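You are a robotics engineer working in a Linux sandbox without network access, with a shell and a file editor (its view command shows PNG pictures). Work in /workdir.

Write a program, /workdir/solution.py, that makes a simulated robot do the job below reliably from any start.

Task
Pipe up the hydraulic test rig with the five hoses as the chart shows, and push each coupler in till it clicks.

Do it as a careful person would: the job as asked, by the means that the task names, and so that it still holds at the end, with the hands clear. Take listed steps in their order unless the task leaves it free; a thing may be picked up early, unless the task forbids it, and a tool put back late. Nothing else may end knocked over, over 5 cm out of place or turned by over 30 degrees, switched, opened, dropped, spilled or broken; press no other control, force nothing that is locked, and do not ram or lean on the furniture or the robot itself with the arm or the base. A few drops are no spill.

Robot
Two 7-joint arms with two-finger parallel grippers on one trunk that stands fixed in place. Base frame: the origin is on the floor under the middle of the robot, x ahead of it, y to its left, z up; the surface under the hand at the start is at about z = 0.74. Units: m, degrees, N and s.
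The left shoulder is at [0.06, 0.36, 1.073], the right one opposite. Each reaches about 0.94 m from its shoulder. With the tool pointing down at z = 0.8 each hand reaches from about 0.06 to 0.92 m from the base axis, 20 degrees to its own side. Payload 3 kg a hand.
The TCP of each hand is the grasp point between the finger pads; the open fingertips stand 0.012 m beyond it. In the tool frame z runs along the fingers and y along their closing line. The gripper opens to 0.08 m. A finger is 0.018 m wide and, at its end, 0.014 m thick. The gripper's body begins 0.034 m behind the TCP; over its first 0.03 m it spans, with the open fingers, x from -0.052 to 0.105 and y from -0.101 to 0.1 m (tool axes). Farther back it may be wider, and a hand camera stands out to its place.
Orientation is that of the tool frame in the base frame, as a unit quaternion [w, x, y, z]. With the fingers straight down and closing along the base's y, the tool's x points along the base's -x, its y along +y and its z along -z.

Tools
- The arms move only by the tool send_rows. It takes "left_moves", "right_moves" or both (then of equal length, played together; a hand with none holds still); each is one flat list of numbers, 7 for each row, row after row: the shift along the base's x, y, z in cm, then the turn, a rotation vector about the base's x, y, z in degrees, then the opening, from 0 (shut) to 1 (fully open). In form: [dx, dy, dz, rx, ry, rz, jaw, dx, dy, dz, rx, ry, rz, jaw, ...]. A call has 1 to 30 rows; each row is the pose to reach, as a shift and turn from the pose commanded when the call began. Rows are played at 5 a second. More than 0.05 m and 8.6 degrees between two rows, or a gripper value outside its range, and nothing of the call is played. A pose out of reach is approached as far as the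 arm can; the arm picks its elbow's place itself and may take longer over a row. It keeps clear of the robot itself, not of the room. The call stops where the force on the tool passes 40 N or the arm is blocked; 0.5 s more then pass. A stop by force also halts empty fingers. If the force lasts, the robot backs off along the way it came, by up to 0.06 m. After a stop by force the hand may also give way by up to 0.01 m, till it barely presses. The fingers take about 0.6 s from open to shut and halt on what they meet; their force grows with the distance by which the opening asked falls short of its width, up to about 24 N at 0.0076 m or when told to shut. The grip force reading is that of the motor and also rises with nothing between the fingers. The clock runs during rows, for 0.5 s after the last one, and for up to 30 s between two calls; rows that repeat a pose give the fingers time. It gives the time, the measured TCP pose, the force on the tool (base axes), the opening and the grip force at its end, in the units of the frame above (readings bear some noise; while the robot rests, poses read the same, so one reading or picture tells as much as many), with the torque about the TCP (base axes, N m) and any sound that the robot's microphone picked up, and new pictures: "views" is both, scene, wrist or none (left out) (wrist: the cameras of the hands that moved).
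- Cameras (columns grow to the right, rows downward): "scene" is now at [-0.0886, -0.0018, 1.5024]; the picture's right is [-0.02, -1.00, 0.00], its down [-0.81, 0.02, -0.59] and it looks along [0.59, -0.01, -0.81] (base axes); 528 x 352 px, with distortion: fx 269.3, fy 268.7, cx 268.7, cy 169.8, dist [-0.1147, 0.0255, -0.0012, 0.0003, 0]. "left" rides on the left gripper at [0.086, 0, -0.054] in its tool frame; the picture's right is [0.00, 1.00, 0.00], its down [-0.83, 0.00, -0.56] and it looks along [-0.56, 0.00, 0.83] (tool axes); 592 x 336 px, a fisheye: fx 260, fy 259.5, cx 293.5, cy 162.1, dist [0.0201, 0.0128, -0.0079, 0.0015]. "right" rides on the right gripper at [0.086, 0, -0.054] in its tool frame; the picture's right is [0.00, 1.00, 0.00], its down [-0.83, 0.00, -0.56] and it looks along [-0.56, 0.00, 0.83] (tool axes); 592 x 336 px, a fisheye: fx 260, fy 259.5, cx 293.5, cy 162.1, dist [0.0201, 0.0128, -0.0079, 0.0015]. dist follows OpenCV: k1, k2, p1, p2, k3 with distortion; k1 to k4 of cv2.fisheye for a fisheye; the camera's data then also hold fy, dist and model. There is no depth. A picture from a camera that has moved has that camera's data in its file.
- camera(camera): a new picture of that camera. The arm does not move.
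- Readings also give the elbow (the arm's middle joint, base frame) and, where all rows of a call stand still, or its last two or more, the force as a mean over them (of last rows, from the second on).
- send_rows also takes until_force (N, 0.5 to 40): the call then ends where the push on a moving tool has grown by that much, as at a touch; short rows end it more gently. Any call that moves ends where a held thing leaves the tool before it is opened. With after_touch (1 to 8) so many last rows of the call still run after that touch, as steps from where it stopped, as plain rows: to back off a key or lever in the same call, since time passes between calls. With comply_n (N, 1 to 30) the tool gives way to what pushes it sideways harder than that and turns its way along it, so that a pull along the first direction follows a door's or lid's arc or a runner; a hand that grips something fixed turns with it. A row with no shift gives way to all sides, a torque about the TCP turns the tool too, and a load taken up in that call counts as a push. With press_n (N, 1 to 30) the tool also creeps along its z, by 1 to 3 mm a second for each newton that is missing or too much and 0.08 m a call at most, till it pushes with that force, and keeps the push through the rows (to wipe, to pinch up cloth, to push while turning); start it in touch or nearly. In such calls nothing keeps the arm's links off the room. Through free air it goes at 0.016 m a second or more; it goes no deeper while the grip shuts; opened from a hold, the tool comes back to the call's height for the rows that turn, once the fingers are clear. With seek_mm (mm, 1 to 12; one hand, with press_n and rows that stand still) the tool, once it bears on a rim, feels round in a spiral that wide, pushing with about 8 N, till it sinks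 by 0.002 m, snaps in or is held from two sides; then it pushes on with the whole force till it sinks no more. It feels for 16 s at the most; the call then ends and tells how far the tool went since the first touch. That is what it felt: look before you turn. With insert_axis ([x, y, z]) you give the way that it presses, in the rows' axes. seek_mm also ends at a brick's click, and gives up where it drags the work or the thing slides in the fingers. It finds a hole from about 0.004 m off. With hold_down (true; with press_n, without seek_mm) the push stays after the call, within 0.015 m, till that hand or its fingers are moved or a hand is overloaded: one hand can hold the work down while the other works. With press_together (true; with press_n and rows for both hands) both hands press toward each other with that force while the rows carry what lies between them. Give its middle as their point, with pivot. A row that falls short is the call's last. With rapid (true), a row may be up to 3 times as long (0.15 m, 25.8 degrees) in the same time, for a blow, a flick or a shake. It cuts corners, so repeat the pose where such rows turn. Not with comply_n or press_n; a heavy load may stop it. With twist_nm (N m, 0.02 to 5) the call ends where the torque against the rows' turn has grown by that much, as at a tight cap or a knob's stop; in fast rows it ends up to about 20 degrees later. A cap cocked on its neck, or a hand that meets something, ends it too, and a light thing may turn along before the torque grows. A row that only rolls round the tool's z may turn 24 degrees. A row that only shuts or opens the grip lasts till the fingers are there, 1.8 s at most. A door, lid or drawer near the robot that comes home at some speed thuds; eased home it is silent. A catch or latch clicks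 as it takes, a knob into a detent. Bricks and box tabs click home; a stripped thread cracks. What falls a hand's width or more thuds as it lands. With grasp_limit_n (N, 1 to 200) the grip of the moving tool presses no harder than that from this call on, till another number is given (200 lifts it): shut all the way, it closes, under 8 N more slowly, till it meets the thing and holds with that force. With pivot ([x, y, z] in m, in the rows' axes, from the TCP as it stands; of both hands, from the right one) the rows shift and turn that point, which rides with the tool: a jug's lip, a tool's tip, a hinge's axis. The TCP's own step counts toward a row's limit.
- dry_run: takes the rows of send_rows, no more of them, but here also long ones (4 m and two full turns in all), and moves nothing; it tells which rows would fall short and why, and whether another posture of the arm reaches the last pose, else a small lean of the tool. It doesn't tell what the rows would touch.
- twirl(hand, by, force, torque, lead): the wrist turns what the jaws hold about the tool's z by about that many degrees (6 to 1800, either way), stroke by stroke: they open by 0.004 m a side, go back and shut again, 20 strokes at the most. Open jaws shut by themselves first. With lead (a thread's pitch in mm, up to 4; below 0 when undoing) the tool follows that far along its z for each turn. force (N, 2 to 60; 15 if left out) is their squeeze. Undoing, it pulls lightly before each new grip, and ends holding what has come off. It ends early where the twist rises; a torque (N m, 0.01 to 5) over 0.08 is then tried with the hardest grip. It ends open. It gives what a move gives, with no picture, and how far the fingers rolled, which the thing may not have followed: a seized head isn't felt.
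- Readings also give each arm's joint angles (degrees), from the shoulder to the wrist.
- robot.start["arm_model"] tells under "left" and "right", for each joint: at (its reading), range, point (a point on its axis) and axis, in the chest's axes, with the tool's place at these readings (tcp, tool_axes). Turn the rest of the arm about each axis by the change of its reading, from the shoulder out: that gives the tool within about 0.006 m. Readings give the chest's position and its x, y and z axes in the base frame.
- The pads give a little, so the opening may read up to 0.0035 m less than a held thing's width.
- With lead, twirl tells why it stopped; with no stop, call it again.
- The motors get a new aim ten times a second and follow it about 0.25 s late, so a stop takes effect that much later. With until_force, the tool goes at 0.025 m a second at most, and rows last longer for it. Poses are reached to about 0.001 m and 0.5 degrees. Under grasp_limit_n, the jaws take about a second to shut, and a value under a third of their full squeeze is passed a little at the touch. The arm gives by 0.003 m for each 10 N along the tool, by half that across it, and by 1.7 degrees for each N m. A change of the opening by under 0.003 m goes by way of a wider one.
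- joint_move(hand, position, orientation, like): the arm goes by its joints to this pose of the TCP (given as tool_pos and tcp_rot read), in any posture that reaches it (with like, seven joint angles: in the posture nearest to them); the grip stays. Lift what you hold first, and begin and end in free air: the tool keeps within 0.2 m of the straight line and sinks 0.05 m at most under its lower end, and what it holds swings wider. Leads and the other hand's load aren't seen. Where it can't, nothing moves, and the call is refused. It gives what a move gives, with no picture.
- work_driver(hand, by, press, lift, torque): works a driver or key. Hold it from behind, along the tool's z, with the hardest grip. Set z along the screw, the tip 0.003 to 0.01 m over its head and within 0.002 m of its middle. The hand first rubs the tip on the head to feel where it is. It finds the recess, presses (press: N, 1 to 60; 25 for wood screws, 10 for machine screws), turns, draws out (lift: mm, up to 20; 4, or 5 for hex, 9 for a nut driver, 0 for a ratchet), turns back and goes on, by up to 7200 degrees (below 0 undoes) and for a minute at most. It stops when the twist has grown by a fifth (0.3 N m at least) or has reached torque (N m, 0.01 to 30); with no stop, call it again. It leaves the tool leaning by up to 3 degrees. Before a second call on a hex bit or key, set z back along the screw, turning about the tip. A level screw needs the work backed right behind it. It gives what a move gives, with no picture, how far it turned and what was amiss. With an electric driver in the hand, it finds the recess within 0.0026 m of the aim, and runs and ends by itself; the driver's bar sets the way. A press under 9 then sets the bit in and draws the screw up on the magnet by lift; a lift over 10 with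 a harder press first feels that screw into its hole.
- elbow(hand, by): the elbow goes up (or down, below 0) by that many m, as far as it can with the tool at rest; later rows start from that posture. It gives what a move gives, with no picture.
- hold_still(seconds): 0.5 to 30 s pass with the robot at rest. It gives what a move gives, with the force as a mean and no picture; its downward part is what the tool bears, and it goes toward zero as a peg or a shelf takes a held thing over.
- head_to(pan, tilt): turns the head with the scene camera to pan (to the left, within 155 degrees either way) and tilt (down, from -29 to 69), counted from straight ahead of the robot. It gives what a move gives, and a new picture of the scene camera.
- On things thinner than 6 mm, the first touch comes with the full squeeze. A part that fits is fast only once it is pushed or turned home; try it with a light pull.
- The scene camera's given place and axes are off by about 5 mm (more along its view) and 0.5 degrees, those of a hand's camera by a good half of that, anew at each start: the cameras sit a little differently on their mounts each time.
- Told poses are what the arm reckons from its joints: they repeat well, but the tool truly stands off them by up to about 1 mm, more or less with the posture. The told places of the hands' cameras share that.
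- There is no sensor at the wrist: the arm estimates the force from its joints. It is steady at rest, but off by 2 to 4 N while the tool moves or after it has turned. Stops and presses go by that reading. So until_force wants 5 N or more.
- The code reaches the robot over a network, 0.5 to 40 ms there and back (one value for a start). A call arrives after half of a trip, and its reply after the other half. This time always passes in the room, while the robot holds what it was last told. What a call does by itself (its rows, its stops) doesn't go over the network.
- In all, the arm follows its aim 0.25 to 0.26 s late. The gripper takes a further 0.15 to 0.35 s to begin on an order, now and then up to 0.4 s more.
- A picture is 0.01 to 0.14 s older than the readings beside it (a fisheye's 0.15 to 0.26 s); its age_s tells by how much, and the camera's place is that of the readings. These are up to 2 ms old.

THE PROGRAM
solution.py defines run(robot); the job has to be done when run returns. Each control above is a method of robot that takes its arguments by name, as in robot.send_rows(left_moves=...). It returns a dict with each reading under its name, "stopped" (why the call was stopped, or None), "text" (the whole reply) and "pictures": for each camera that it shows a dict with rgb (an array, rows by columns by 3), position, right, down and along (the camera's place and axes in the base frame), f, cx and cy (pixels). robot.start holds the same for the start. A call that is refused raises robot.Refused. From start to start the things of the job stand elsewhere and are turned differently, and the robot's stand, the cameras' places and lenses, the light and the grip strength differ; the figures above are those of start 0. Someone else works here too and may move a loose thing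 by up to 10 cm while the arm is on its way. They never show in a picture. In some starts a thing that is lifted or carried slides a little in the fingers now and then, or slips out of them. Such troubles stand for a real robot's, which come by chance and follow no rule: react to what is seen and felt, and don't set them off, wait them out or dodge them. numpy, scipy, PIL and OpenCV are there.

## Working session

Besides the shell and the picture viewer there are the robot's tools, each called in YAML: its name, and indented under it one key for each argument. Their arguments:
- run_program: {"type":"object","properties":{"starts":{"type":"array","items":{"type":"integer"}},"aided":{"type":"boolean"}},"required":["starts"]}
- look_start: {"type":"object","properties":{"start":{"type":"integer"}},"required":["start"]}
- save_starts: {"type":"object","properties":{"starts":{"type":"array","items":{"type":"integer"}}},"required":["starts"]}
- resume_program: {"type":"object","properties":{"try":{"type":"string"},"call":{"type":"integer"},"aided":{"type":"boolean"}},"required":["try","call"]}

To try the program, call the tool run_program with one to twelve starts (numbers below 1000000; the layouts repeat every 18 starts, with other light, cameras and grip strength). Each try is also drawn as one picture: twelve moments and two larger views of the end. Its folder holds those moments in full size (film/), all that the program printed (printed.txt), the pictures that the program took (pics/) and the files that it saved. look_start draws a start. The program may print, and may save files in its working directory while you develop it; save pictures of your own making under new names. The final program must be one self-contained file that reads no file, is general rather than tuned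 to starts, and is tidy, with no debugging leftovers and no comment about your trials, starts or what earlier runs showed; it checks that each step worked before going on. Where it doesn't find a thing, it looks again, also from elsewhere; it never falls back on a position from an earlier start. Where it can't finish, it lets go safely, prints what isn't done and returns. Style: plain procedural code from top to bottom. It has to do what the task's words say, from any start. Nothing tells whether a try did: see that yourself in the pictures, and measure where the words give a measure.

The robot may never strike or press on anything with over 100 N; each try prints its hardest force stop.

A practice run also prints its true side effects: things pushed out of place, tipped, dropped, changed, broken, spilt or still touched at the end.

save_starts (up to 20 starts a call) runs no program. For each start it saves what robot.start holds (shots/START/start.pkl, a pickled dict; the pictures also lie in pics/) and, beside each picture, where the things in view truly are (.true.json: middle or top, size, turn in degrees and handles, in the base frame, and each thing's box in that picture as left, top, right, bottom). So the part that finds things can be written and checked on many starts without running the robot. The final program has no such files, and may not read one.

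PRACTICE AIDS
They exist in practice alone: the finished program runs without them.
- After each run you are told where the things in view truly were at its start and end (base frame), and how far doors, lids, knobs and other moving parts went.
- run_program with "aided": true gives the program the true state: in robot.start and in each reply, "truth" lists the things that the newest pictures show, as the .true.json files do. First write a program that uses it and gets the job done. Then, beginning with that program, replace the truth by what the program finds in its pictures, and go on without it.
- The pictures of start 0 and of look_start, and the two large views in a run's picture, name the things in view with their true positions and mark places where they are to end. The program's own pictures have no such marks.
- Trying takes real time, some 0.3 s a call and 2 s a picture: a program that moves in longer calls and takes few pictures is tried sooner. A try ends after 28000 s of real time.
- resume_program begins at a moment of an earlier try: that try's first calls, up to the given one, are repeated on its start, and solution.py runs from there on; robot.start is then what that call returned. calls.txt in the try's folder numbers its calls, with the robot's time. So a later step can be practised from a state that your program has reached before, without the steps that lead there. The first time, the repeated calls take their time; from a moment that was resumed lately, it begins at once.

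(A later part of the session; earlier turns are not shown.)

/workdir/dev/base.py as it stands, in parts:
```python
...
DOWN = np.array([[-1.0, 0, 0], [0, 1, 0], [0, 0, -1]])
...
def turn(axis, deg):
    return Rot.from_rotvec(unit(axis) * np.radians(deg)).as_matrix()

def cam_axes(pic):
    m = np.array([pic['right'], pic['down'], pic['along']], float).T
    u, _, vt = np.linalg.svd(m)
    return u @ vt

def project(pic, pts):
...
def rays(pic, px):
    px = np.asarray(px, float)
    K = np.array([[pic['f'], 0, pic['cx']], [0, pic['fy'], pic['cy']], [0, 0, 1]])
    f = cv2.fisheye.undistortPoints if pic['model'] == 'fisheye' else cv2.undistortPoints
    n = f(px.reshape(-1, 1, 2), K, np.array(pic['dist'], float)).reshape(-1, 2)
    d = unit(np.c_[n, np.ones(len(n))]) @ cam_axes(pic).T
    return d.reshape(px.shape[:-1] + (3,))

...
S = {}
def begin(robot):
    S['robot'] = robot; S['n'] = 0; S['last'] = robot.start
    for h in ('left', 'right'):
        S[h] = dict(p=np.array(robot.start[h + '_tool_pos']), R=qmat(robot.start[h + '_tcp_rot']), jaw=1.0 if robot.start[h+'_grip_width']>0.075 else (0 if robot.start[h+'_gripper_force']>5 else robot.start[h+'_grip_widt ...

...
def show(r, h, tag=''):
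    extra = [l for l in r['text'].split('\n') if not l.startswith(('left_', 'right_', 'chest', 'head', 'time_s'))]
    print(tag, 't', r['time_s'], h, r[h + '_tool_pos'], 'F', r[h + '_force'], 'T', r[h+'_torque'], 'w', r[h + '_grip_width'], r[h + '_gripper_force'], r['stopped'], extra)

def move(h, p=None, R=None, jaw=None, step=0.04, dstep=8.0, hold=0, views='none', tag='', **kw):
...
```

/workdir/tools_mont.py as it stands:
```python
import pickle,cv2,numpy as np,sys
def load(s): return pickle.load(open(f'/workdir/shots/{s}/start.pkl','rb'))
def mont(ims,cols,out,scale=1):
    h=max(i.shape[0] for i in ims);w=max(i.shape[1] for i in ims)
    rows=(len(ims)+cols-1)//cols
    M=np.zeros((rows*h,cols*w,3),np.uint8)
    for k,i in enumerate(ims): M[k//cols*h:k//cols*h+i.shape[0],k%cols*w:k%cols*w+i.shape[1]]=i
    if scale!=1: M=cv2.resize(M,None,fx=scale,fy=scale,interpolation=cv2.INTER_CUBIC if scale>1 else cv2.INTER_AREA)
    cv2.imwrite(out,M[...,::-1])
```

View /workdir/tmp/a.png

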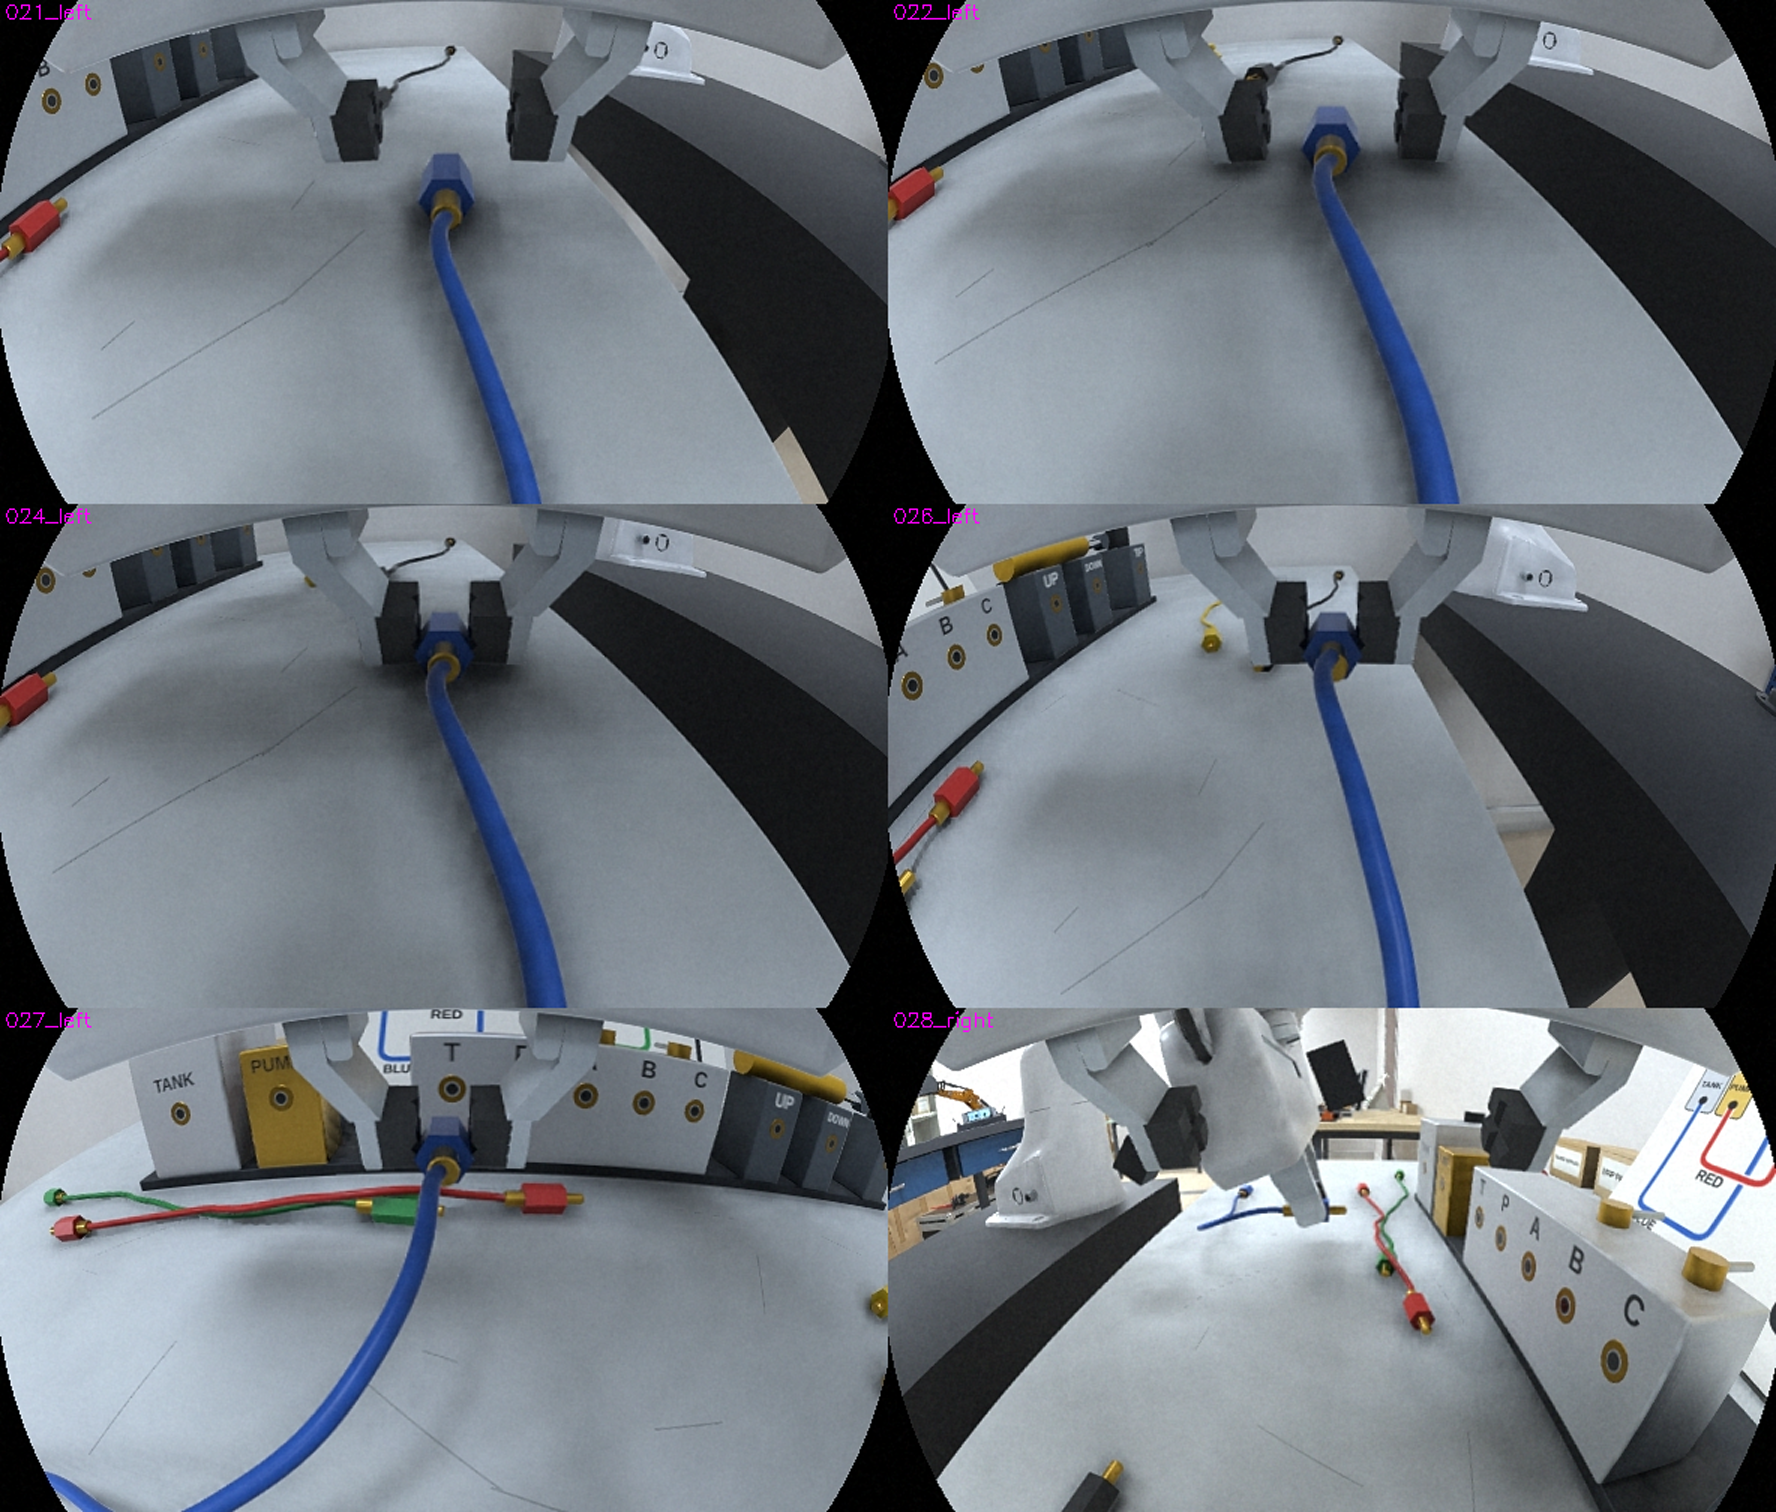

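```bash
cd /workdir; python3 -c "
import cv2,numpy as np,pickle
from tools_mont import *
r='runs/004_start0/pics/'
def L(n,flip=True):
    i=cv2.imread(r+n+'.png')[...,::-1]
    return i[::-1,::-1] if flip else i
z=lambda i,s:cv2.resize(i,None,fx=s,fy=s,interpolation=cv2.INTER_CUBIC)
mont([z(L('028_right')[40:170,140:340],4),z(L('030_left')[30:160,196:396],4),z(L('017_scene',0),1.5),z(L('028_scene',0),1.5)],2,'tmp/a.png')
d=pickle.load(open('runs/004_start0/011_hand.pkl','rb'));print(d['right_elbow'],d['right_joint angles'])
"
```

```text
[-0.0801, -0.473, 1.3448] [23.9, -44.7, -34.5, 170.3, 14.6, 41.4, -69.9]
```

View /workdir/tmp/a.png

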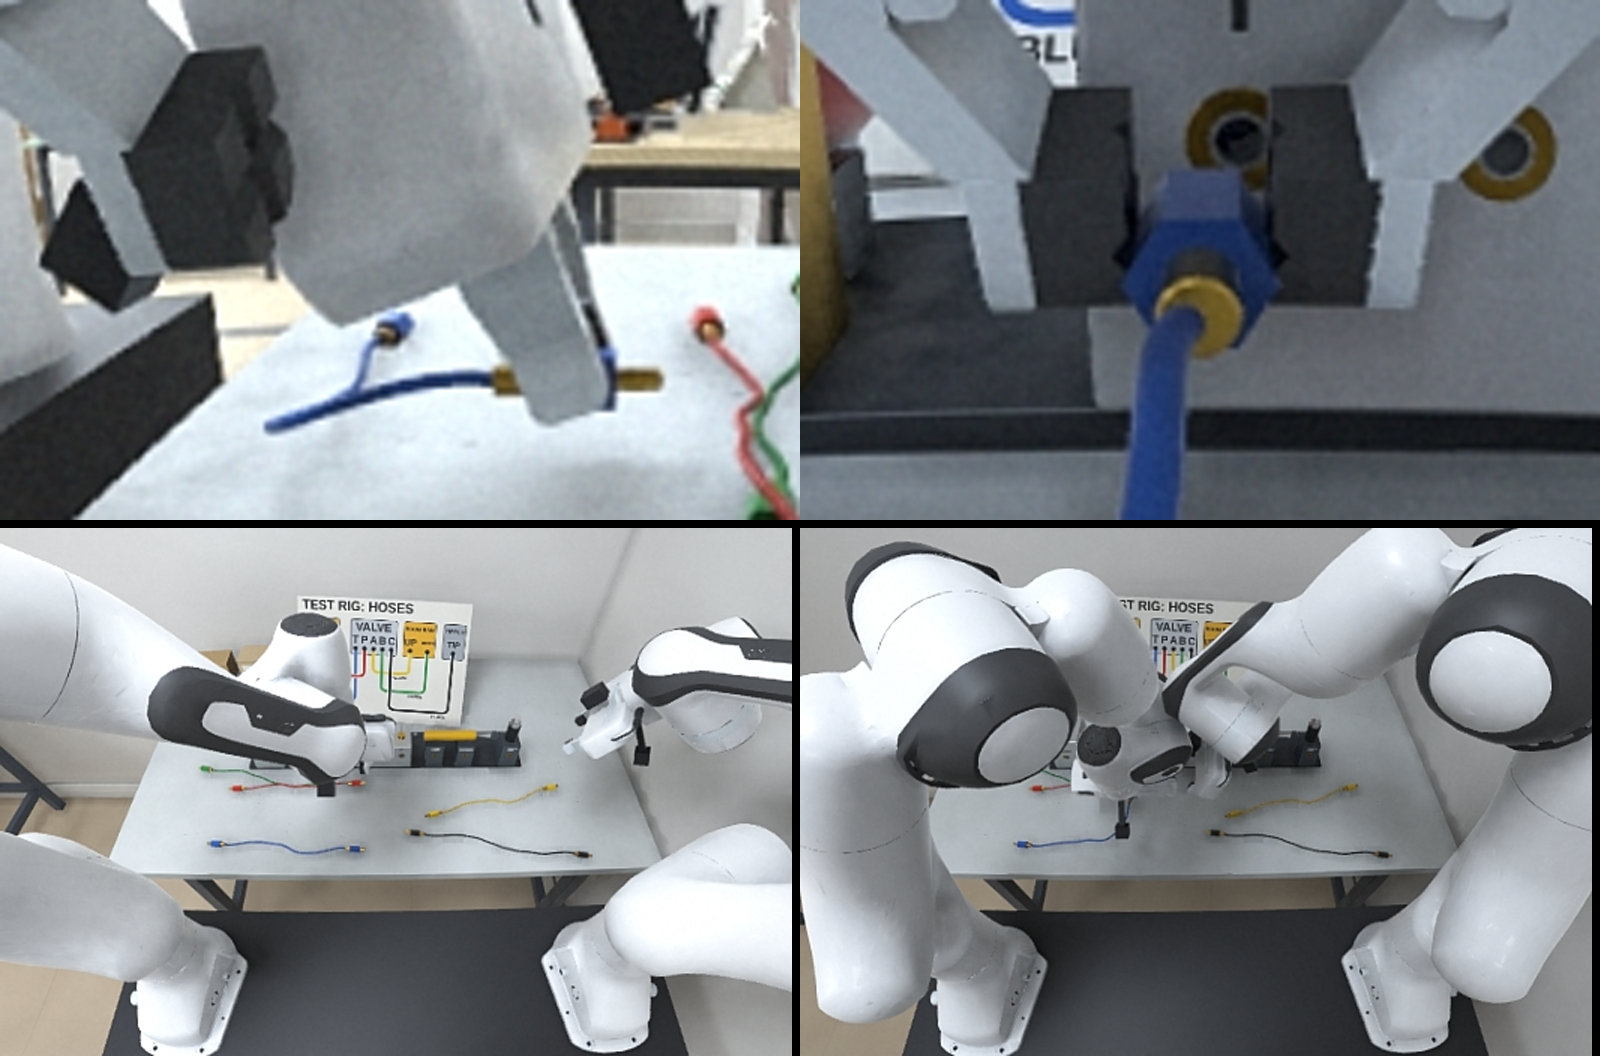

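```bash
cd /workdir; cat > dev/m1.py <<'E'
import sys; sys.path.insert(0,'/workdir/dev'); sys.path.insert(0,'/workdir')
from base import *
from tools_mont import *
import glob
from scipy.optimize import least_squares
from scipy import ndimage as ndi
views=[]
for f in sorted(glob.glob('runs/004_start0/*ba.pkl'))+sorted(glob.glob('runs/003_start0/00[2-7]*.pkl')):
    d=pickle.load(open(f,'rb')); views.append(d['pictures']['left'])
def sample(pic,P):
    px=project(pic,P).astype(np.float32)
    return cv2.remap(pic['rgb'].astype(np.float32),px[...,0],px[...,1],cv2.INTER_CUBIC)
ys=np.array([.302,.2324,.1366,.0996,.0628,.0248,-.012,-.089,-.157,-.2625])
ports=np.c_[0.5105+ys*0.015,ys,np.full(10,0.79)]
def corr(pic,c):
    A=cam_axes(pic); p=dict(pic); p['position']=pic['position']+A@c[:3]; B=A@Rot.from_rotvec(c[3:6]).as_matrix()
    p['right'],p['down'],p['along']=B.T
    if len(c)>6: p['f']=pic['f']*(1+c[6]);p['fy']=pic['fy']*(1+c[6]);p['cx']=pic['cx']+c[7]*260;p['cy']=pic['cy']+c[8]*260
    return p
if __name__=='__main__':
    u,v=np.meshgrid(np.arange(0.38,-0.33,-0.0004),np.arange(0.87,0.735,-0.0004))
    P=np.stack([0.5145+u*0.015,u,v],-1)
    mont([np.clip(sample(views[i],P),0,255).astype(np.uint8) for i in (0,3,8,9,12)],1,'tmp/a.png')
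E
python3 dev/m1.py
```

```text
(no output)
```

View /workdir/tmp/a.png

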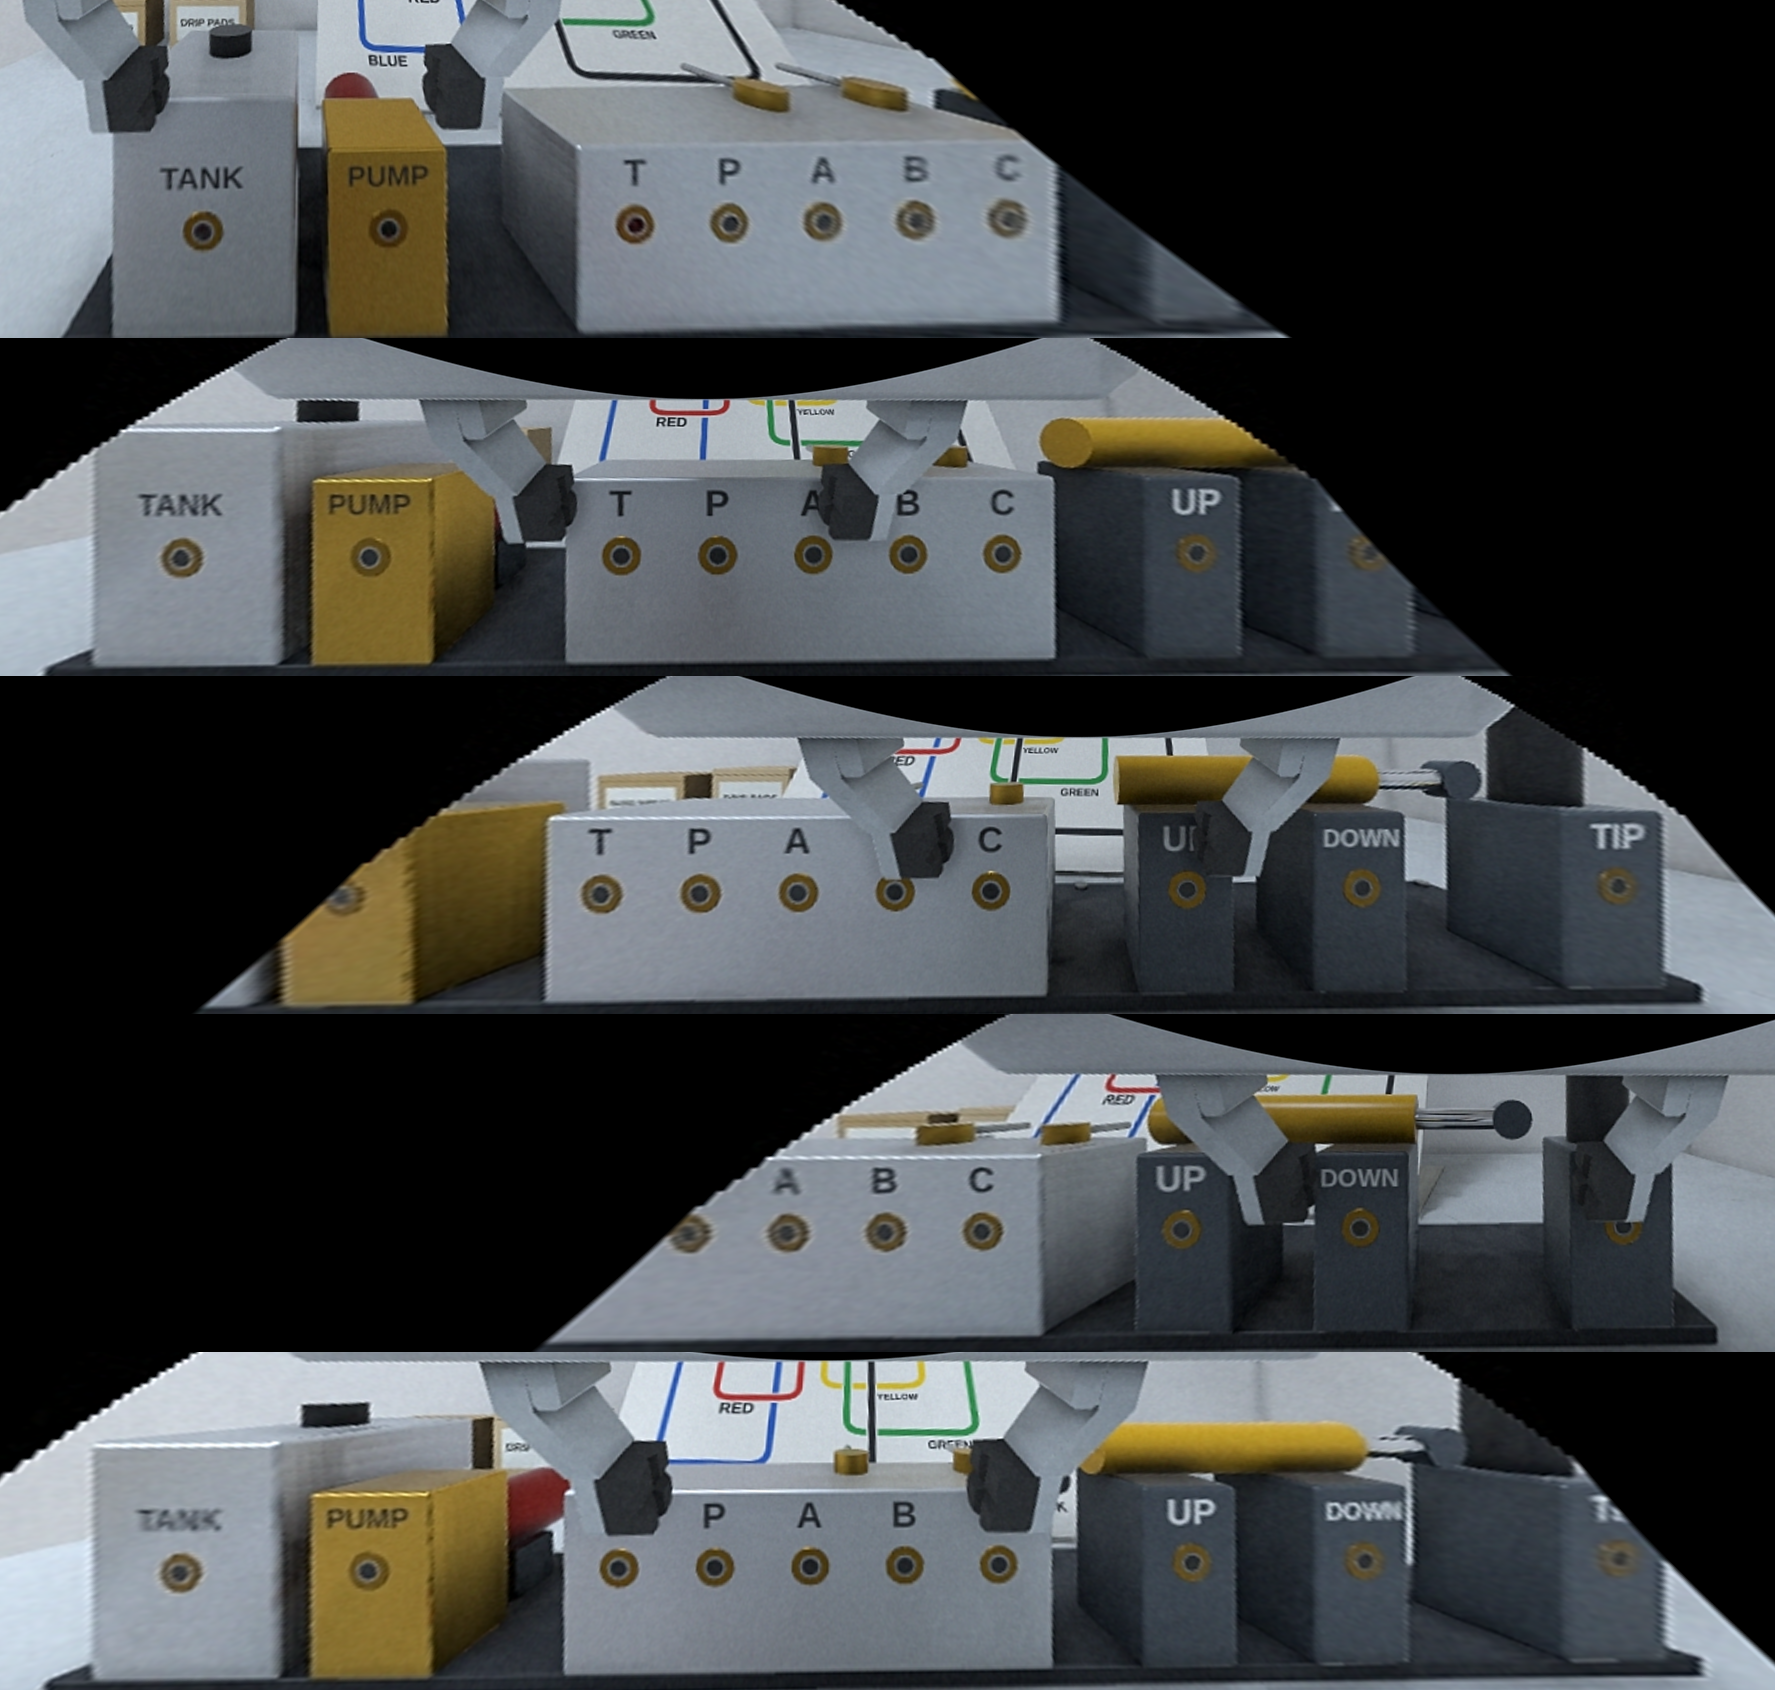

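```bash
cd /workdir; cat > dev/m2.py <<'E'
from m1 import *
def soft(r,edge,w): return 0.5-0.5*np.tanh((r-edge)/w)
def find_ring(pic,c,side,reach):
    up=np.array([0,0,1.]);n=np.cross(side,up)
    d=c-pic['position'];dist=np.linalg.norm(d)
    px=project(pic,c)
    if abs(d@n)/dist<0.55 or not(25<px[0]<567 and 18<px[1]<318): return None
    res=0.0004;h=int(reach/res)+18
    g=np.arange(-h,h+1)*res
    im=sample(pic,c+g[None,:,None]*side+g[:,None,None]*up)
    t=np.arange(-17,18)*res;r=np.hypot(*np.meshgrid(t,t));w=dist/pic['f']*0.9
    ch=(im[...,0]-im[...,2])/(im[...,0]+im[...,2]+20)
    s1=cv2.matchTemplate(ch,(1-soft(r,.004,w)).astype(np.float32),cv2.TM_CCOEFF_NORMED,mask=(r<.0068).astype(np.float32))
    s1=np.nan_to_num(s1,posinf=0)
    j,i=np.unravel_index(s1.argmax(),s1.shape);sc=s1.max()
    if sc<0.8: return None
    c=c+g[i+17]*side+g[j+17]*up
    px=project(pic,c);k=int(0.0105/dist*pic['f']*1.3)+1
    X,Y=np.meshgrid(np.arange(-k,k+1)+int(px[0]),np.arange(-k,k+1)+int(px[1]))
    ok=(X>=0)&(Y>=0)&(X<592)&(Y<336);X=X[ok];Y=Y[ok]
    R=rays(pic,np.c_[X,Y]);P=pic['position']+R*((c-pic['position'])@n/(R@n))[:,None]-c
    a,b=P@side,P@up;m=np.hypot(a,b)<0.0105;a=a[m];b=b[m];col=pic['rgb'][Y[m],X[m]].astype(float)
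    def res_(q):
        r=np.hypot(a-q[0]/1e3,b-q[1]/1e3)
        B=np.stack([np.ones_like(r)]+[soft(r,e/1e3,w*q[5]) for e in q[2:5]],1)
        return (col-B@np.linalg.lstsq(B,col,rcond=None)[0]).ravel()
    f=least_squares(res_,[0,0,2.8,4,7.5,1],loss='soft_l1',f_scale=6)
    return c+f.x[0]/1e3*side+f.x[1]/1e3*up,sc,f.x,np.sqrt(np.mean(f.fun**2))
if __name__=='__main__':
    ys=np.array([.297,.225,.129,.091,.053,.015,-.023,-.092,-.163,-.267])
    ports=np.c_[0.507+ys*0.0,ys,np.full(10,0.786)]
    obs=[]
    for vi,pic in enumerate(views):
        for k,c in enumerate(ports):
            o=find_ring(pic,c,np.array([0,1.,0]),0.012)
            if o and o[3]<11: obs.append((vi,k,project(pic,o[0])));
            if o and vi in(0,3,9): print(vi,k,o[0].round(4),round(o[1],2),o[2].round(2),round(o[3],1))
    def res(q):
        P=q[:30].reshape(10,3)
        return np.concatenate([project(corr(views[v],q[30:]),P[k])-px for v,k,px in obs])
    for n in (6,9):
        f=least_squares(res,np.r_[ports.ravel(),np.zeros(n)],loss='soft_l1',f_scale=.5,x_scale=1e-3)
        P=f.x[:30].reshape(10,3)
        print((P*1e3).round(2),(f.x[30:]*1e3).round(2),np.sqrt(np.mean(f.fun**2)),np.median(abs(f.fun)),len(obs)); print(np.linalg.norm(P-P[4],axis=1).round(4))
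    for v in range(len(views)): print(v,[tuple(e.round(1).tolist()) for o,e in zip(obs,f.fun.reshape(-1,2)) if o[0]==v])
E
cd /workdir; PYTHONPATH=dev python3 dev/m2.py
```

```text
Traceback (most recent call last):
  File "/workdir/dev/m2.py", line 1, in <module>
    from m1 import *
  File "/workdir/dev/m1.py", line 2, in <module>
    from base import *
  File "/workdir/dev/base.py", line 3, in <module>
    import cv2
ModuleNotFoundError: No module named 'cv2'
```

```bash
cd /workdir; echo $PYTHONPATH; python3 dev/m2.py
```

```text
0 0 [0.507  0.2954 0.7883] 0.91 [-0.01 -0.14  3.09  4.21  7.11  0.98] 6.7
0 1 [0.507  0.2276 0.7883] 0.96 [ 0.16 -0.14  2.89  4.26  7.02  0.83] 4.4
3 1 [0.507  0.2217 0.7871] 0.98 [-0.15 -0.13  3.08  4.08  7.16  0.56] 5.7
3 2 [0.507  0.1294 0.787 ] 0.96 [-0.03 -0.21  3.14  4.19  7.17  0.8 ] 6.4
3 3 [0.507  0.0935 0.787 ] 0.96 [0.11 0.16 3.16 4.16 7.21 0.83] 4.9
3 4 [0.507  0.0576 0.787 ] 0.95 [0.16 0.18 3.17 4.2  7.21 0.74] 9.0
3 5 [0.507  0.0217 0.7869] 0.95 [-0.15  0.08  3.12  4.3   7.19  0.6 ] 6.9
3 6 [ 0.507  -0.0143  0.7868] 0.94 [-0.11  0.04  3.16  4.22  7.18  0.55] 6.2
9 6 [ 0.507  -0.0225  0.7861] 0.9 [-0.26  0.12  2.99  4.28  7.25  0.46] 7.6
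9 7 [ 0.507  -0.097   0.7863] 0.96 [ 0.18 -0.14  3.25  3.81  7.25  0.94] 6.1
9 8 [ 0.507  -0.1652  0.7865] 0.96 [0.22 0.07 3.27 3.71 7.21 1.11] 5.1
[[ 509.31  296.52  788.52]
 [ 510.11  226.39  787.88]
 [ 509.82  130.97  788.2 ]
 [ 509.68   93.96  788.29]
 [ 509.4    56.96  788.4 ]
 [ 509.34   20.24  788.43]
 [ 509.88  -16.9   788.08]
 [ 509.51  -94.11  788.46]
 [ 509.69 -164.15  788.5 ]
 [ 508.59 -250.63  777.65]] [ 0.37  1.08 -2.59 -4.14 -1.57  1.23] 1.1483304091347641 0.4550104756994955 71
[0.2396 0.1694 0.074  0.037  0.     0.0367 0.0739 0.1511 0.2211 0.3078]
[[ 509.14  296.77  788.49]
 [ 510.02  226.7   787.89]
 [ 509.69  131.23  788.09]
 [ 509.53   94.24  788.2 ]
 [ 509.42   57.25  788.22]
 [ 509.29   20.48  788.25]
 [ 509.73  -16.6   787.99]
 [ 509.74  -93.73  788.18]
 [ 509.77 -163.84  788.21]
 [ 494.74 -298.53  722.39]] [ 1.16  0.98 -1.3  -6.26 24.29  0.15 -5.63 28.42  1.98] 1.144334270690212 0.4403379059407371 71
[0.2395 0.1695 0.074  0.037  0.     0.0368 0.0738 0.151  0.2211 0.3621]
0 [(0.3, -0.4), (-0.5, -0.1)]
1 [(0.2, 1.2), (0.1, 0.7), (0.3, 0.5), (0.5, 0.2)]
2 [(0.4, 0.5), (0.5, 0.4)]
3 [(0.6, -0.5), (1.0, -0.0), (0.8, 0.3), (0.6, 0.3), (0.6, 0.5), (1.0, 0.5)]
4 [(-0.3, -0.2), (-0.0, -0.8), (0.1, -0.9), (0.1, -1.0), (1.1, -0.5)]
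5 [(-0.6, -0.3), (-1.1, 0.1), (-1.5, -0.1), (-1.4, -0.2), (-1.3, -0.3), (-1.0, -0.2)]
6 [(-0.2, 0.0), (0.1, 0.0), (-0.4, 0.1), (-0.4, 0.0)]
7 [(0.2, 1.5), (0.0, 0.9), (-0.4, 0.7), (-0.5, 0.3), (-0.3, 0.4)]
8 [(-0.7, -0.1), (-0.2, -0.1), (0.1, -0.2), (0.1, -0.3), (-0.4, -0.0), (-0.3, -0.1)]
9 [(0.5, 0.3), (0.4, 0.7), (0.1, 0.8)]
10 [(3.9, -0.2), (3.3, 0.1)]
11 [(-0.0, 0.6), (0.0, 0.4), (0.3, 0.2)]
12 [(0.4, -1.0), (1.2, -1.5), (1.4, -1.6), (1.5, -1.6), (1.7, -1.8), (1.7, -1.8), (1.5, -1.4), (1.5, -1.3)]
13 [(0.3, -0.0), (-0.2, -0.1), (-0.6, -0.0), (-0.7, -0.0), (-0.7, 0.0), (-0.5, -0.1), (-0.1, -0.1)]
14 [(-4.1, 2.4), (-4.7, 2.0), (-4.0, 1.7), (-3.4, 1.6), (-2.8, 1.4)]
15 [(-0.4, -0.8), (-0.4, -1.2), (-0.1, -1.1)]
```

```bash
cd /workdir; cat >> dev/base.py <<'E'

def ori(yaw, tilt, roll=0):
    return turn([0,0,1],yaw)@turn([1,0,0],roll)@turn([0,1,0],-tilt)@DOWN
E
sed -i "s/'chest', 'head', 'time_s'))/'chest', 'head', 'time_s', 'left joints', 'right joints', 'stop'))/; s/r\['stopped'\], extra/(r['stopped'] or '')[:90], extra/" dev/base.py
cat > dev/e3.py <<'E'

def run(robot):
    begin(robot)
    R=ori(0,20)
    c=np.array([0.482,0.131,0.7974])
    for dy,dz in [(4,0),(2.5,0),(1.5,0),(-2.5,0),(-1.5,0),(0,2.5),(0,1.5),(0,-2.5),(0,-1.5)]:
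        p=c+[0,dy/1e3,dz/1e3]
        move('left', p, R=R, hold=1, tag='#')
        move('left', p+[0.008,0,0], step=0.001, until_force=6, hold=3, tag='probe %s %s'%(dy,dz))
        move('left', p, tag='#')
    move('left', c, R=R, hold=3, views='wrist', tag='front')
    for k in range(4,24):
        r=move('left', c+[k/1e3,0,0], hold=3, tag='push')
        if r['left_force'][0]<-24: break
    r=move('left', hold=2, views='wrist', tag='in'); print([t for t in r['truth'] if 'blue' in t['name']])
    move('left', jaw=0.3, hold=4, views='wrist', tag='open')
    move('left', S['left']['p']+[-0.005,0,0.04], hold=2, views='wrist', tag='up')
    move('left', [0.36,0.2,0.95], R=DOWN, hold=2, views='wrist', tag='up')
E
cat dev/base.py dev/e3.py > solution.py
```

```text
(no output)
```

resume_program:
  try: "004_start0"
  call: 24
  aided: true

```text
start 0: the program ran to its end; ended at 120 s after 52 calls; force stops 1, the hardest at 40 N; side effects: none; picture: runs/005_start0/film.png
truly, at the start (base frame, m): blue hose middle [0.301, 0.231, 0.744]; blue hose coupler middle [0.307, 0.381, 0.746], turned 51.0 degrees; blue hose coupler middle [0.295, 0.081, 0.746], turned 55.0 degrees; red hose middle [0.456, 0.225, 0.749]; red hose coupler middle [0.451, 0.366, 0.746], turned 53.0 degrees; red hose coupler middle [0.465, 0.086, 0.746], turned -51.0 degrees; yellow hose middle [0.413, -0.227, 0.744]; yellow hose coupler middle [0.378, -0.086, 0.746], turned 74.0 degrees; yellow hose coupler middle [0.447, -0.368, 0.746], turned 65.0 degrees; green hose middle [0.483, 0.307, 0.744]; green hose coupler middle [0.511, 0.459, 0.746], turned 35.0 degrees; green hose coupler middle [0.454, 0.155, 0.746], turned -17.0 degrees; black hose middle [0.302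, -0.221, 0.744]; black hose coupler middle [0.332, -0.044, 0.746], turned 52.0 degrees; black hose coupler middle [0.271, -0.398, 0.746], turned 86.0 degrees; hose chart middle [0.761, 0.026, 0.873], turned -96.0 degrees
truly, at the end (base frame, m): blue hose middle [0.388, 0.202, 0.761]; blue hose coupler middle [0.313, 0.328, 0.746], turned 28.0 degrees; blue hose coupler middle [0.501, 0.13, 0.79], turned -131.0 degrees; red hose middle [0.456, 0.225, 0.749]; red hose coupler middle [0.451, 0.366, 0.746], turned 53.0 degrees; red hose coupler middle [0.465, 0.086, 0.746], turned -51.0 degrees; yellow hose middle [0.413, -0.227, 0.744]; yellow hose coupler middle [0.378, -0.086, 0.746], turned 74.0 degrees; yellow hose coupler middle [0.447, -0.368, 0.746], turned 65.0 degrees; green hose middle [0.483, 0.307, 0.744]; green hose coupler middle [0.511, 0.459, 0.746], turned 35.0 degrees; green hose coupler middle [0.454, 0.155, 0.746], turned -17.0 degrees; black hose middle [0.302, -0.221, 0.744]; black hose coupler middle [0.332, -0.044, 0.746], turned 52.0 degrees; black hose coupler middle [0.271, -0.398, 0.746], turned 86.0 degrees; hose chart middle [0.761, 0.026, 0.873], turned -96.0 degrees
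w 0.0138 23.7  []
push t 98.6 left [0.4911, 0.1306, 0.7981] F [-6.2, -2.7, 2.8] T [-0.24, -0.13, 0.0] w 0.0138 24.2  []
push t 99.9 left [0.4917, 0.1306, 0.7979] F [-7.7, -2.3, 2.8] T [-0.25, -0.1, -0.02] w 0.0138 24.3  []
push t 101.2 left [0.4919, 0.1306, 0.7979] F [-8.5, -2.2, 3.0] T [-0.26, -0.08, 0.0] w 0.0138 24.2  []
push t 102.5 left [0.4925, 0.1304, 0.7979] F [-10.5, -2.3, 3.1] T [-0.28, -0.06, 0.02] w 0.0138 24.1  []
push t 103.8 left [0.4929, 0.1304, 0.798] F [-12.2, -2.6, 3.1] T [-0.24, -0.04, -0.01] w 0.0138 24.3  []
push t 105.1 left [0.4949, 0.1304, 0.7981] F [-10.1, -3.3, 3.3] T [-0.25, 0.03, -0.02] w 0.0138 23.9  []
push t 106.4 left [0.4957, 0.1304, 0.7981] F [-10.2, -3.2, 3.3] T [-0.23, 0.01, -0.03] w 0.0138 24.2  ['heard: snap']
push t 107.7 left [0.4964, 0.1306, 0.7981] F [-10.2, -2.9, 3.3] T [-0.18, -0.04, 0.01] w 0.0138 24.5  []
push t 109.0 left [0.4972, 0.1304, 0.7982] F [-11.0, -2.4, 3.5] T [-0.14, 0.01, 0.01] w 0.0138 23.6  []
push t 110.3 left [0.4972, 0.1304, 0.7982] F [-14.2, -2.4, 4.2] T [-0.18, 0.01, 0.01] w 0.0138 23.8  []
push t 111.6 left [0.4973, 0.1303, 0.7982] F [-17.3, -2.6, 4.7] T [-0.17, 0.01, 0.01] w 0.0138 24.1  []
push t 112.9 left [0.4973, 0.1303, 0.7983] F [-20.1, -2.7, 5.1] T [-0.17, 0.0, -0.02] w 0.0138 23.9  []
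push t 114.2 left [0.4974, 0.1303, 0.7983] F [-22.4, -2.0, 5.4] T [-0.17, 0.04, 0.0] w 0.0138 23.7  []
in t 115.3 left [0.4974, 0.1303, 0.7983] F [-22.4, -1.9, 5.5] T [-0.18, 0.07, 0.01] w 0.0138 23.7  []
[{'name': 'blue hose', 'centre': [0.388, 0.202, 0.761], 'corners': [[0.32, 0.31, 0.747], [0.482, 0.13, 0.789], [0.482, 0.13, 0.789], [0.32, 0.31, 0.747]], 'top_z': 0.789}, {'name': 'blue hose coupler', 'centre': [0.313, 0.328, 0.746], 'size': [0.013, 0.015, 0.04], 'yaw': 28.0, 'tilt': 90, 'foot_top_z': [0.74, 0.753]}, {'name': 'blue hose coupler', 'centre': [0.501, 0.13, 0.789], 'size': [0.013, 0.015, 0.04], 'yaw': -133.0, 'tilt': 92, 'foot_top_z': [0.782, 0.797]}]
open t 117.6 left [0.4973, 0.1303, 0.7983] F [-0.8, -0.6, -0.4] T [-0.11, -0.06, 0.0] w 0.0237 0.1  []
up t 118.5 left [0.4975, 0.1315, 0.806] F [-1.2, -0.7, 1.6] T [0.03, 0.18, -0.08] w 0.0237 0.1 stopped in row 2 (left hand): the force on the tool passed its limit at 40 N (the readings []
up t 120.0 left [0.4098, 0.1748, 0.8957] F [-1.1, -0.4, -0.8] T [0.04, 0.04, 0.03] w 0.0237 0.0  ['left hand out of reach, approached as far as the arm can: row 4 (row 4: joint 5, 6 at its end (1 is at the shoulder); short by 0.008 m and 1.0 degrees)']
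```

```bash
cd /workdir; grep -v '^#' runs/005*/printed.txt | cut -c1-200 | head -18
```

```text
probe 4 0 t 54.8 left [0.4862, 0.1343, 0.798] F [-0.8, -0.1, -0.3] T [-0.11, -0.06, -0.1] w 0.0138 23.5 stopped in row 9 (left hand): the force on the tool changed by as much as was asked; the c []
probe 2.5 0 t 58.6 left [0.4863, 0.1334, 0.7973] F [-1.2, 0.0, 0.1] T [-0.02, -0.09, 0.16] w 0.0138 24.1 stopped in row 8 (left hand): the force on the tool changed by as much as was asked; the c []
probe 1.5 0 t 62.4 left [0.4863, 0.1325, 0.7975] F [-1.4, 0.1, 0.4] T [0.02, -0.03, -0.17] w 0.0138 23.7 stopped in row 8 (left hand): the force on the tool changed by as much as was asked; the c []
probe -2.5 0 t 66.2 left [0.486, 0.1288, 0.797] F [-0.6, -0.4, -0.1] T [0.18, 0.07, -0.02] w 0.0138 24.0 stopped in row 9 (left hand): the force on the tool changed by as much as was asked; the c []
probe -1.5 0 t 69.7 left [0.4867, 0.1303, 0.7982] F [0.0, 1.1, -0.7] T [-0.09, 0.08, 0.13] w 0.0138 24.2 stopped in row 7 (left hand): the force on the tool changed by as much as was asked; the c []
probe 0 2.5 t 74.2 left [0.4889, 0.1301, 0.7991] F [-3.7, -0.5, -2.6] T [-0.06, 0.02, 0.0] w 0.0136 24.0  []
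probe 0 1.5 t 78.7 left [0.4891, 0.1302, 0.7988] F [-3.1, -0.5, -0.1] T [0.06, 0.11, 0.0] w 0.0136 23.8  []
probe 0 -2.5 t 82.5 left [0.4861, 0.1301, 0.7948] F [-1.6, 0.1, 0.3] T [-0.11, -0.03, -0.14] w 0.0136 23.9 stopped in row 8 (left hand): the force on the tool changed by as much as was asked; the c []
probe 0 -1.5 t 86.2 left [0.4863, 0.1304, 0.7957] F [-0.5, 0.1, 0.5] T [-0.07, 0.17, -0.01] w 0.0136 24.2 stopped in row 8 (left hand): the force on the tool changed by as much as was asked; the c []
front t 88.2 left [0.4821, 0.1313, 0.7969] F [0.6, 0.4, -0.2] T [-0.08, 0.07, 0.0] w 0.0136 24.3  []
push t 89.5 left [0.4858, 0.1311, 0.7968] F [0.0, 0.1, -0.3] T [-0.15, 0.09, 0.09] w 0.0136 24.5  []
push t 90.8 left [0.4866, 0.131, 0.7973] F [-1.3, -1.0, 0.1] T [-0.16, 0.11, 0.02] w 0.0136 23.4  []
push t 92.1 left [0.4875, 0.1305, 0.7978] F [-2.7, -2.3, 1.5] T [-0.12, -0.12, 0.0] w 0.0138 24.1  []
push t 93.4 left [0.488, 0.1305, 0.7978] F [-3.0, -2.5, 1.7] T [-0.11, -0.16, -0.01] w 0.0138 24.4  []
push t 94.7 left [0.4892, 0.1303, 0.7979] F [-4.2, -2.9, 2.6] T [-0.21, -0.14, 0.01] w 0.0138 24.2  []
push t 96.0 left [0.4903, 0.1304, 0.798] F [-4.2, -3.2, 2.5] T [-0.25, -0.12, 0.02] w 0.0138 24.3  []
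push t 97.3 left [0.4909, 0.1306, 0.7981] F [-5.4, -2.9, 2.8] T [-0.24, -0.17, -0.04] w 0.0138 23.7  []
push t 98.6 left [0.4911, 0.1306, 0.7981] F [-6.2, -2.7, 2.8] T [-0.24, -0.13, 0.0] w 0.0138 24.2  []
```

```bash
cd /workdir; python3 -c "
import pickle,glob
for f in sorted(glob.glob('runs/00[345]*/*.pkl')):
    d=pickle.load(open(f,'rb'))
    if 'left' in d['pictures']: print(f[5:8],f[16:],d['left_tool_pos'],d['left_joint angles'],d['left_elbow'])
d=pickle.load(open('runs/005_start0/004_up.pkl','rb'));print(d['stopped'])
"; ls runs/005_start0/pics/*.png | tail -6;  python3 -c "
import pickle,glob
from tools_mont import *
ims=[pickle.load(open(f,'rb'))['pictures']['left']['rgb'][::-1,::-1] for f in sorted(glob.glob('runs/005*/*.pkl'))]
mont(ims+[cv2.imread(sorted(glob.glob('runs/005_start0/film/*'))[-2])[...,::-1]],3,'tmp/a.png')"
```

```text
003 002_hi.pkl [0.4499, 0.2795, 0.92] [6.7, -10.0, 5.2, 155.8, 1.4, 34.3, 10.7] [0.0849, 0.3491, 1.3978]
003 003_hi.pkl [0.4503, 0.1003, 0.9199] [16.1, 0.9, 17.5, 142.9, -0.4, 36.3, 34.0] [0.1331, 0.3129, 1.388]
003 004_lo.pkl [0.4502, 0.0505, 0.8401] [40.6, 15.3, -5.9, 141.8, -56.4, 11.7, 89.7] [0.1892, 0.2609, 1.3561]
003 005_lo.pkl [0.4503, 0.1492, 0.8401] [36.3, 10.7, -15.4, 149.7, -71.7, 4.6, 92.6] [0.1831, 0.2969, 1.369]
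003 006_lo.pkl [0.4508, 0.2687, 0.8409] [26.4, 9.6, -25.3, 150.4, -103.7, -3.8, 106.5] [0.189, 0.3361, 1.372]
003 007_lo.pkl [0.47, 0.269, 0.8101] [5.0, 16.7, -3.0, 143.4, -115.1, -0.1, 117.5] [0.23, 0.35, 1.3519]
003 008_c.pkl [0.2948, 0.08, 0.8504] [5.3, -2.9, 46.3, 162.4, 6.5, 19.7, -44.7] [0.0951, 0.297, 1.3911]
003 009_c.pkl [0.2949, 0.0812, 0.7898] [15.8, 13.7, 25.7, 159.1, -34.4, 10.3, -15.3] [0.1921, 0.286, 1.362]
003 010_c.pkl [0.2946, 0.0807, 0.7563] [26.7, 20.9, 12.5, 155.5, -46.9, 5.9, -4.9] [0.2201, 0.2591, 1.3391]
004 001_ba.pkl [0.4801, 0.2602, 0.8598] [4.2, 3.9, 7.3, 156.2, -14.5, 10.4, 25.7] [0.1621, 0.342, 1.383]
004 002_ba.pkl [0.4504, 0.2195, 0.8801] [9.9, -1.4, 10.1, 155.0, -10.2, 24.3, 69.2] [0.1299, 0.3331, 1.3908]
004 003_ba.pkl [0.4504, 0.1999, 0.88] [13.4, -0.8, 9.0, 155.3, 4.7, 21.1, -21.8] [0.132, 0.3301, 1.3901]
004 004_ba.pkl [0.4805, 0.0999, 0.82] [57.6, 20.7, -29.2, 144.2, -43.4, 0.6, 74.8] [0.1899, 0.2299, 1.3431]
004 005_ba.pkl [0.4607, 0.0593, 0.8404] [67.8, 19.1, -25.9, 135.9, -40.0, 31.3, 75.1] [0.1591, 0.2129, 1.347]
004 006_ba.pkl [0.4603, 0.06, 0.8402] [45.3, 20.3, -17.9, 148.2, -40.3, -19.3, 75.3] [0.207, 0.2481, 1.342]
004 007_ba.pkl [0.46, 0.0393, 0.8695] [15.9, 14.6, 22.0, 134.8, -10.5, 32.2, 91.2] [0.199, 0.288, 1.3589]
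004 008_ba.pkl [0.4599, -0.0002, 0.87] [4.2, 21.1, 37.0, 129.1, -21.9, 35.8, 12.1] [0.2311, 0.298, 1.3441]
004 009_ba.pkl [0.4799, -0.0504, 0.8199] [37.9, 28.0, 5.2, 123.9, -51.6, 20.3, 89.9] [0.2301, 0.2189, 1.314]
004 010_ba.pkl [0.4699, -0.1999, 0.8203] [44.5, 42.0, 12.2, 98.8, -44.4, 35.6, 88.6] [0.2411, 0.157, 1.2541]
004 012_c.pkl [0.2952, 0.0799, 0.8205] [53.0, 6.3, 4.0, 157.4, 92.6, 11.1, -126.5] [0.125, 0.264, 1.3782]
004 013_c.pkl [0.2949, 0.0839, 0.7658] [53.2, 18.5, 1.9, 150.3, 113.7, 12.6, -149.8] [0.1649, 0.2159, 1.3468]
004 014_touch.pkl [0.2949, 0.0848, 0.7544] [53.8, 20.7, 0.9, 149.1, 116.8, 13.3, -153.2] [0.171, 0.2069, 1.3392]
004 015_grip.pkl [0.2946, 0.0848, 0.7556] [53.8, 20.6, 1.2, 149.1, 115.9, 12.7, -152.1] [0.1699, 0.207, 1.3401]
004 016_lift.pkl [0.295, 0.0849, 0.8059] [51.5, 9.4, 4.9, 156.0, 98.1, 10.9, -132.4] [0.137, 0.252, 1.371]
004 017_carry.pkl [0.4004, 0.136, 0.8005] [70.5, 26.3, -25.3, 133.6, 157.8, -9.5, -109.9] [0.1621, 0.1769, 1.3231]
004 019_carry.pkl [0.4707, 0.136, 0.7944] [50.6, 30.9, -12.1, 122.4, 151.6, -13.5, -112.3] [0.2199, 0.1918, 1.303]
005 001_front.pkl [0.4821, 0.1313, 0.7969] [45.5, 31.3, -4.5, 122.0, 136.5, -16.3, -97.2] [0.229, 0.197, 1.3]
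005 002_in.pkl [0.4974, 0.1303, 0.7983] [38.6, 32.8, 1.1, 118.3, 136.3, -19.1, -100.2] [0.2471, 0.2089, 1.2939]
005 003_open.pkl [0.4973, 0.1303, 0.7983] [38.6, 32.7, 1.2, 118.5, 136.0, -19.1, -99.8] [0.2471, 0.2089, 1.2939]
005 004_up.pkl [0.4975, 0.1315, 0.806] [36.6, 31.8, 3.1, 118.4, 136.1, -20.5, -100.9] [0.247, 0.2151, 1.2978]
005 005_up.pkl [0.4098, 0.1748, 0.8957] [15.3, 14.3, 19.0, 128.5, 162.9, -32.5, -132.5] [0.201, 0.2939, 1.36]
stopped in row 2 (left hand): the force on the tool passed its limit at 40 N (the readings are from after the stop); the commanded pose is now the measured one
runs/005_start0/pics/033_scene.png
runs/005_start0/pics/067_left.png
runs/005_start0/pics/092_left.png
runs/005_start0/pics/094_left.png
runs/005_start0/pics/095_left.png
runs/005_start0/pics/096_left.png
```

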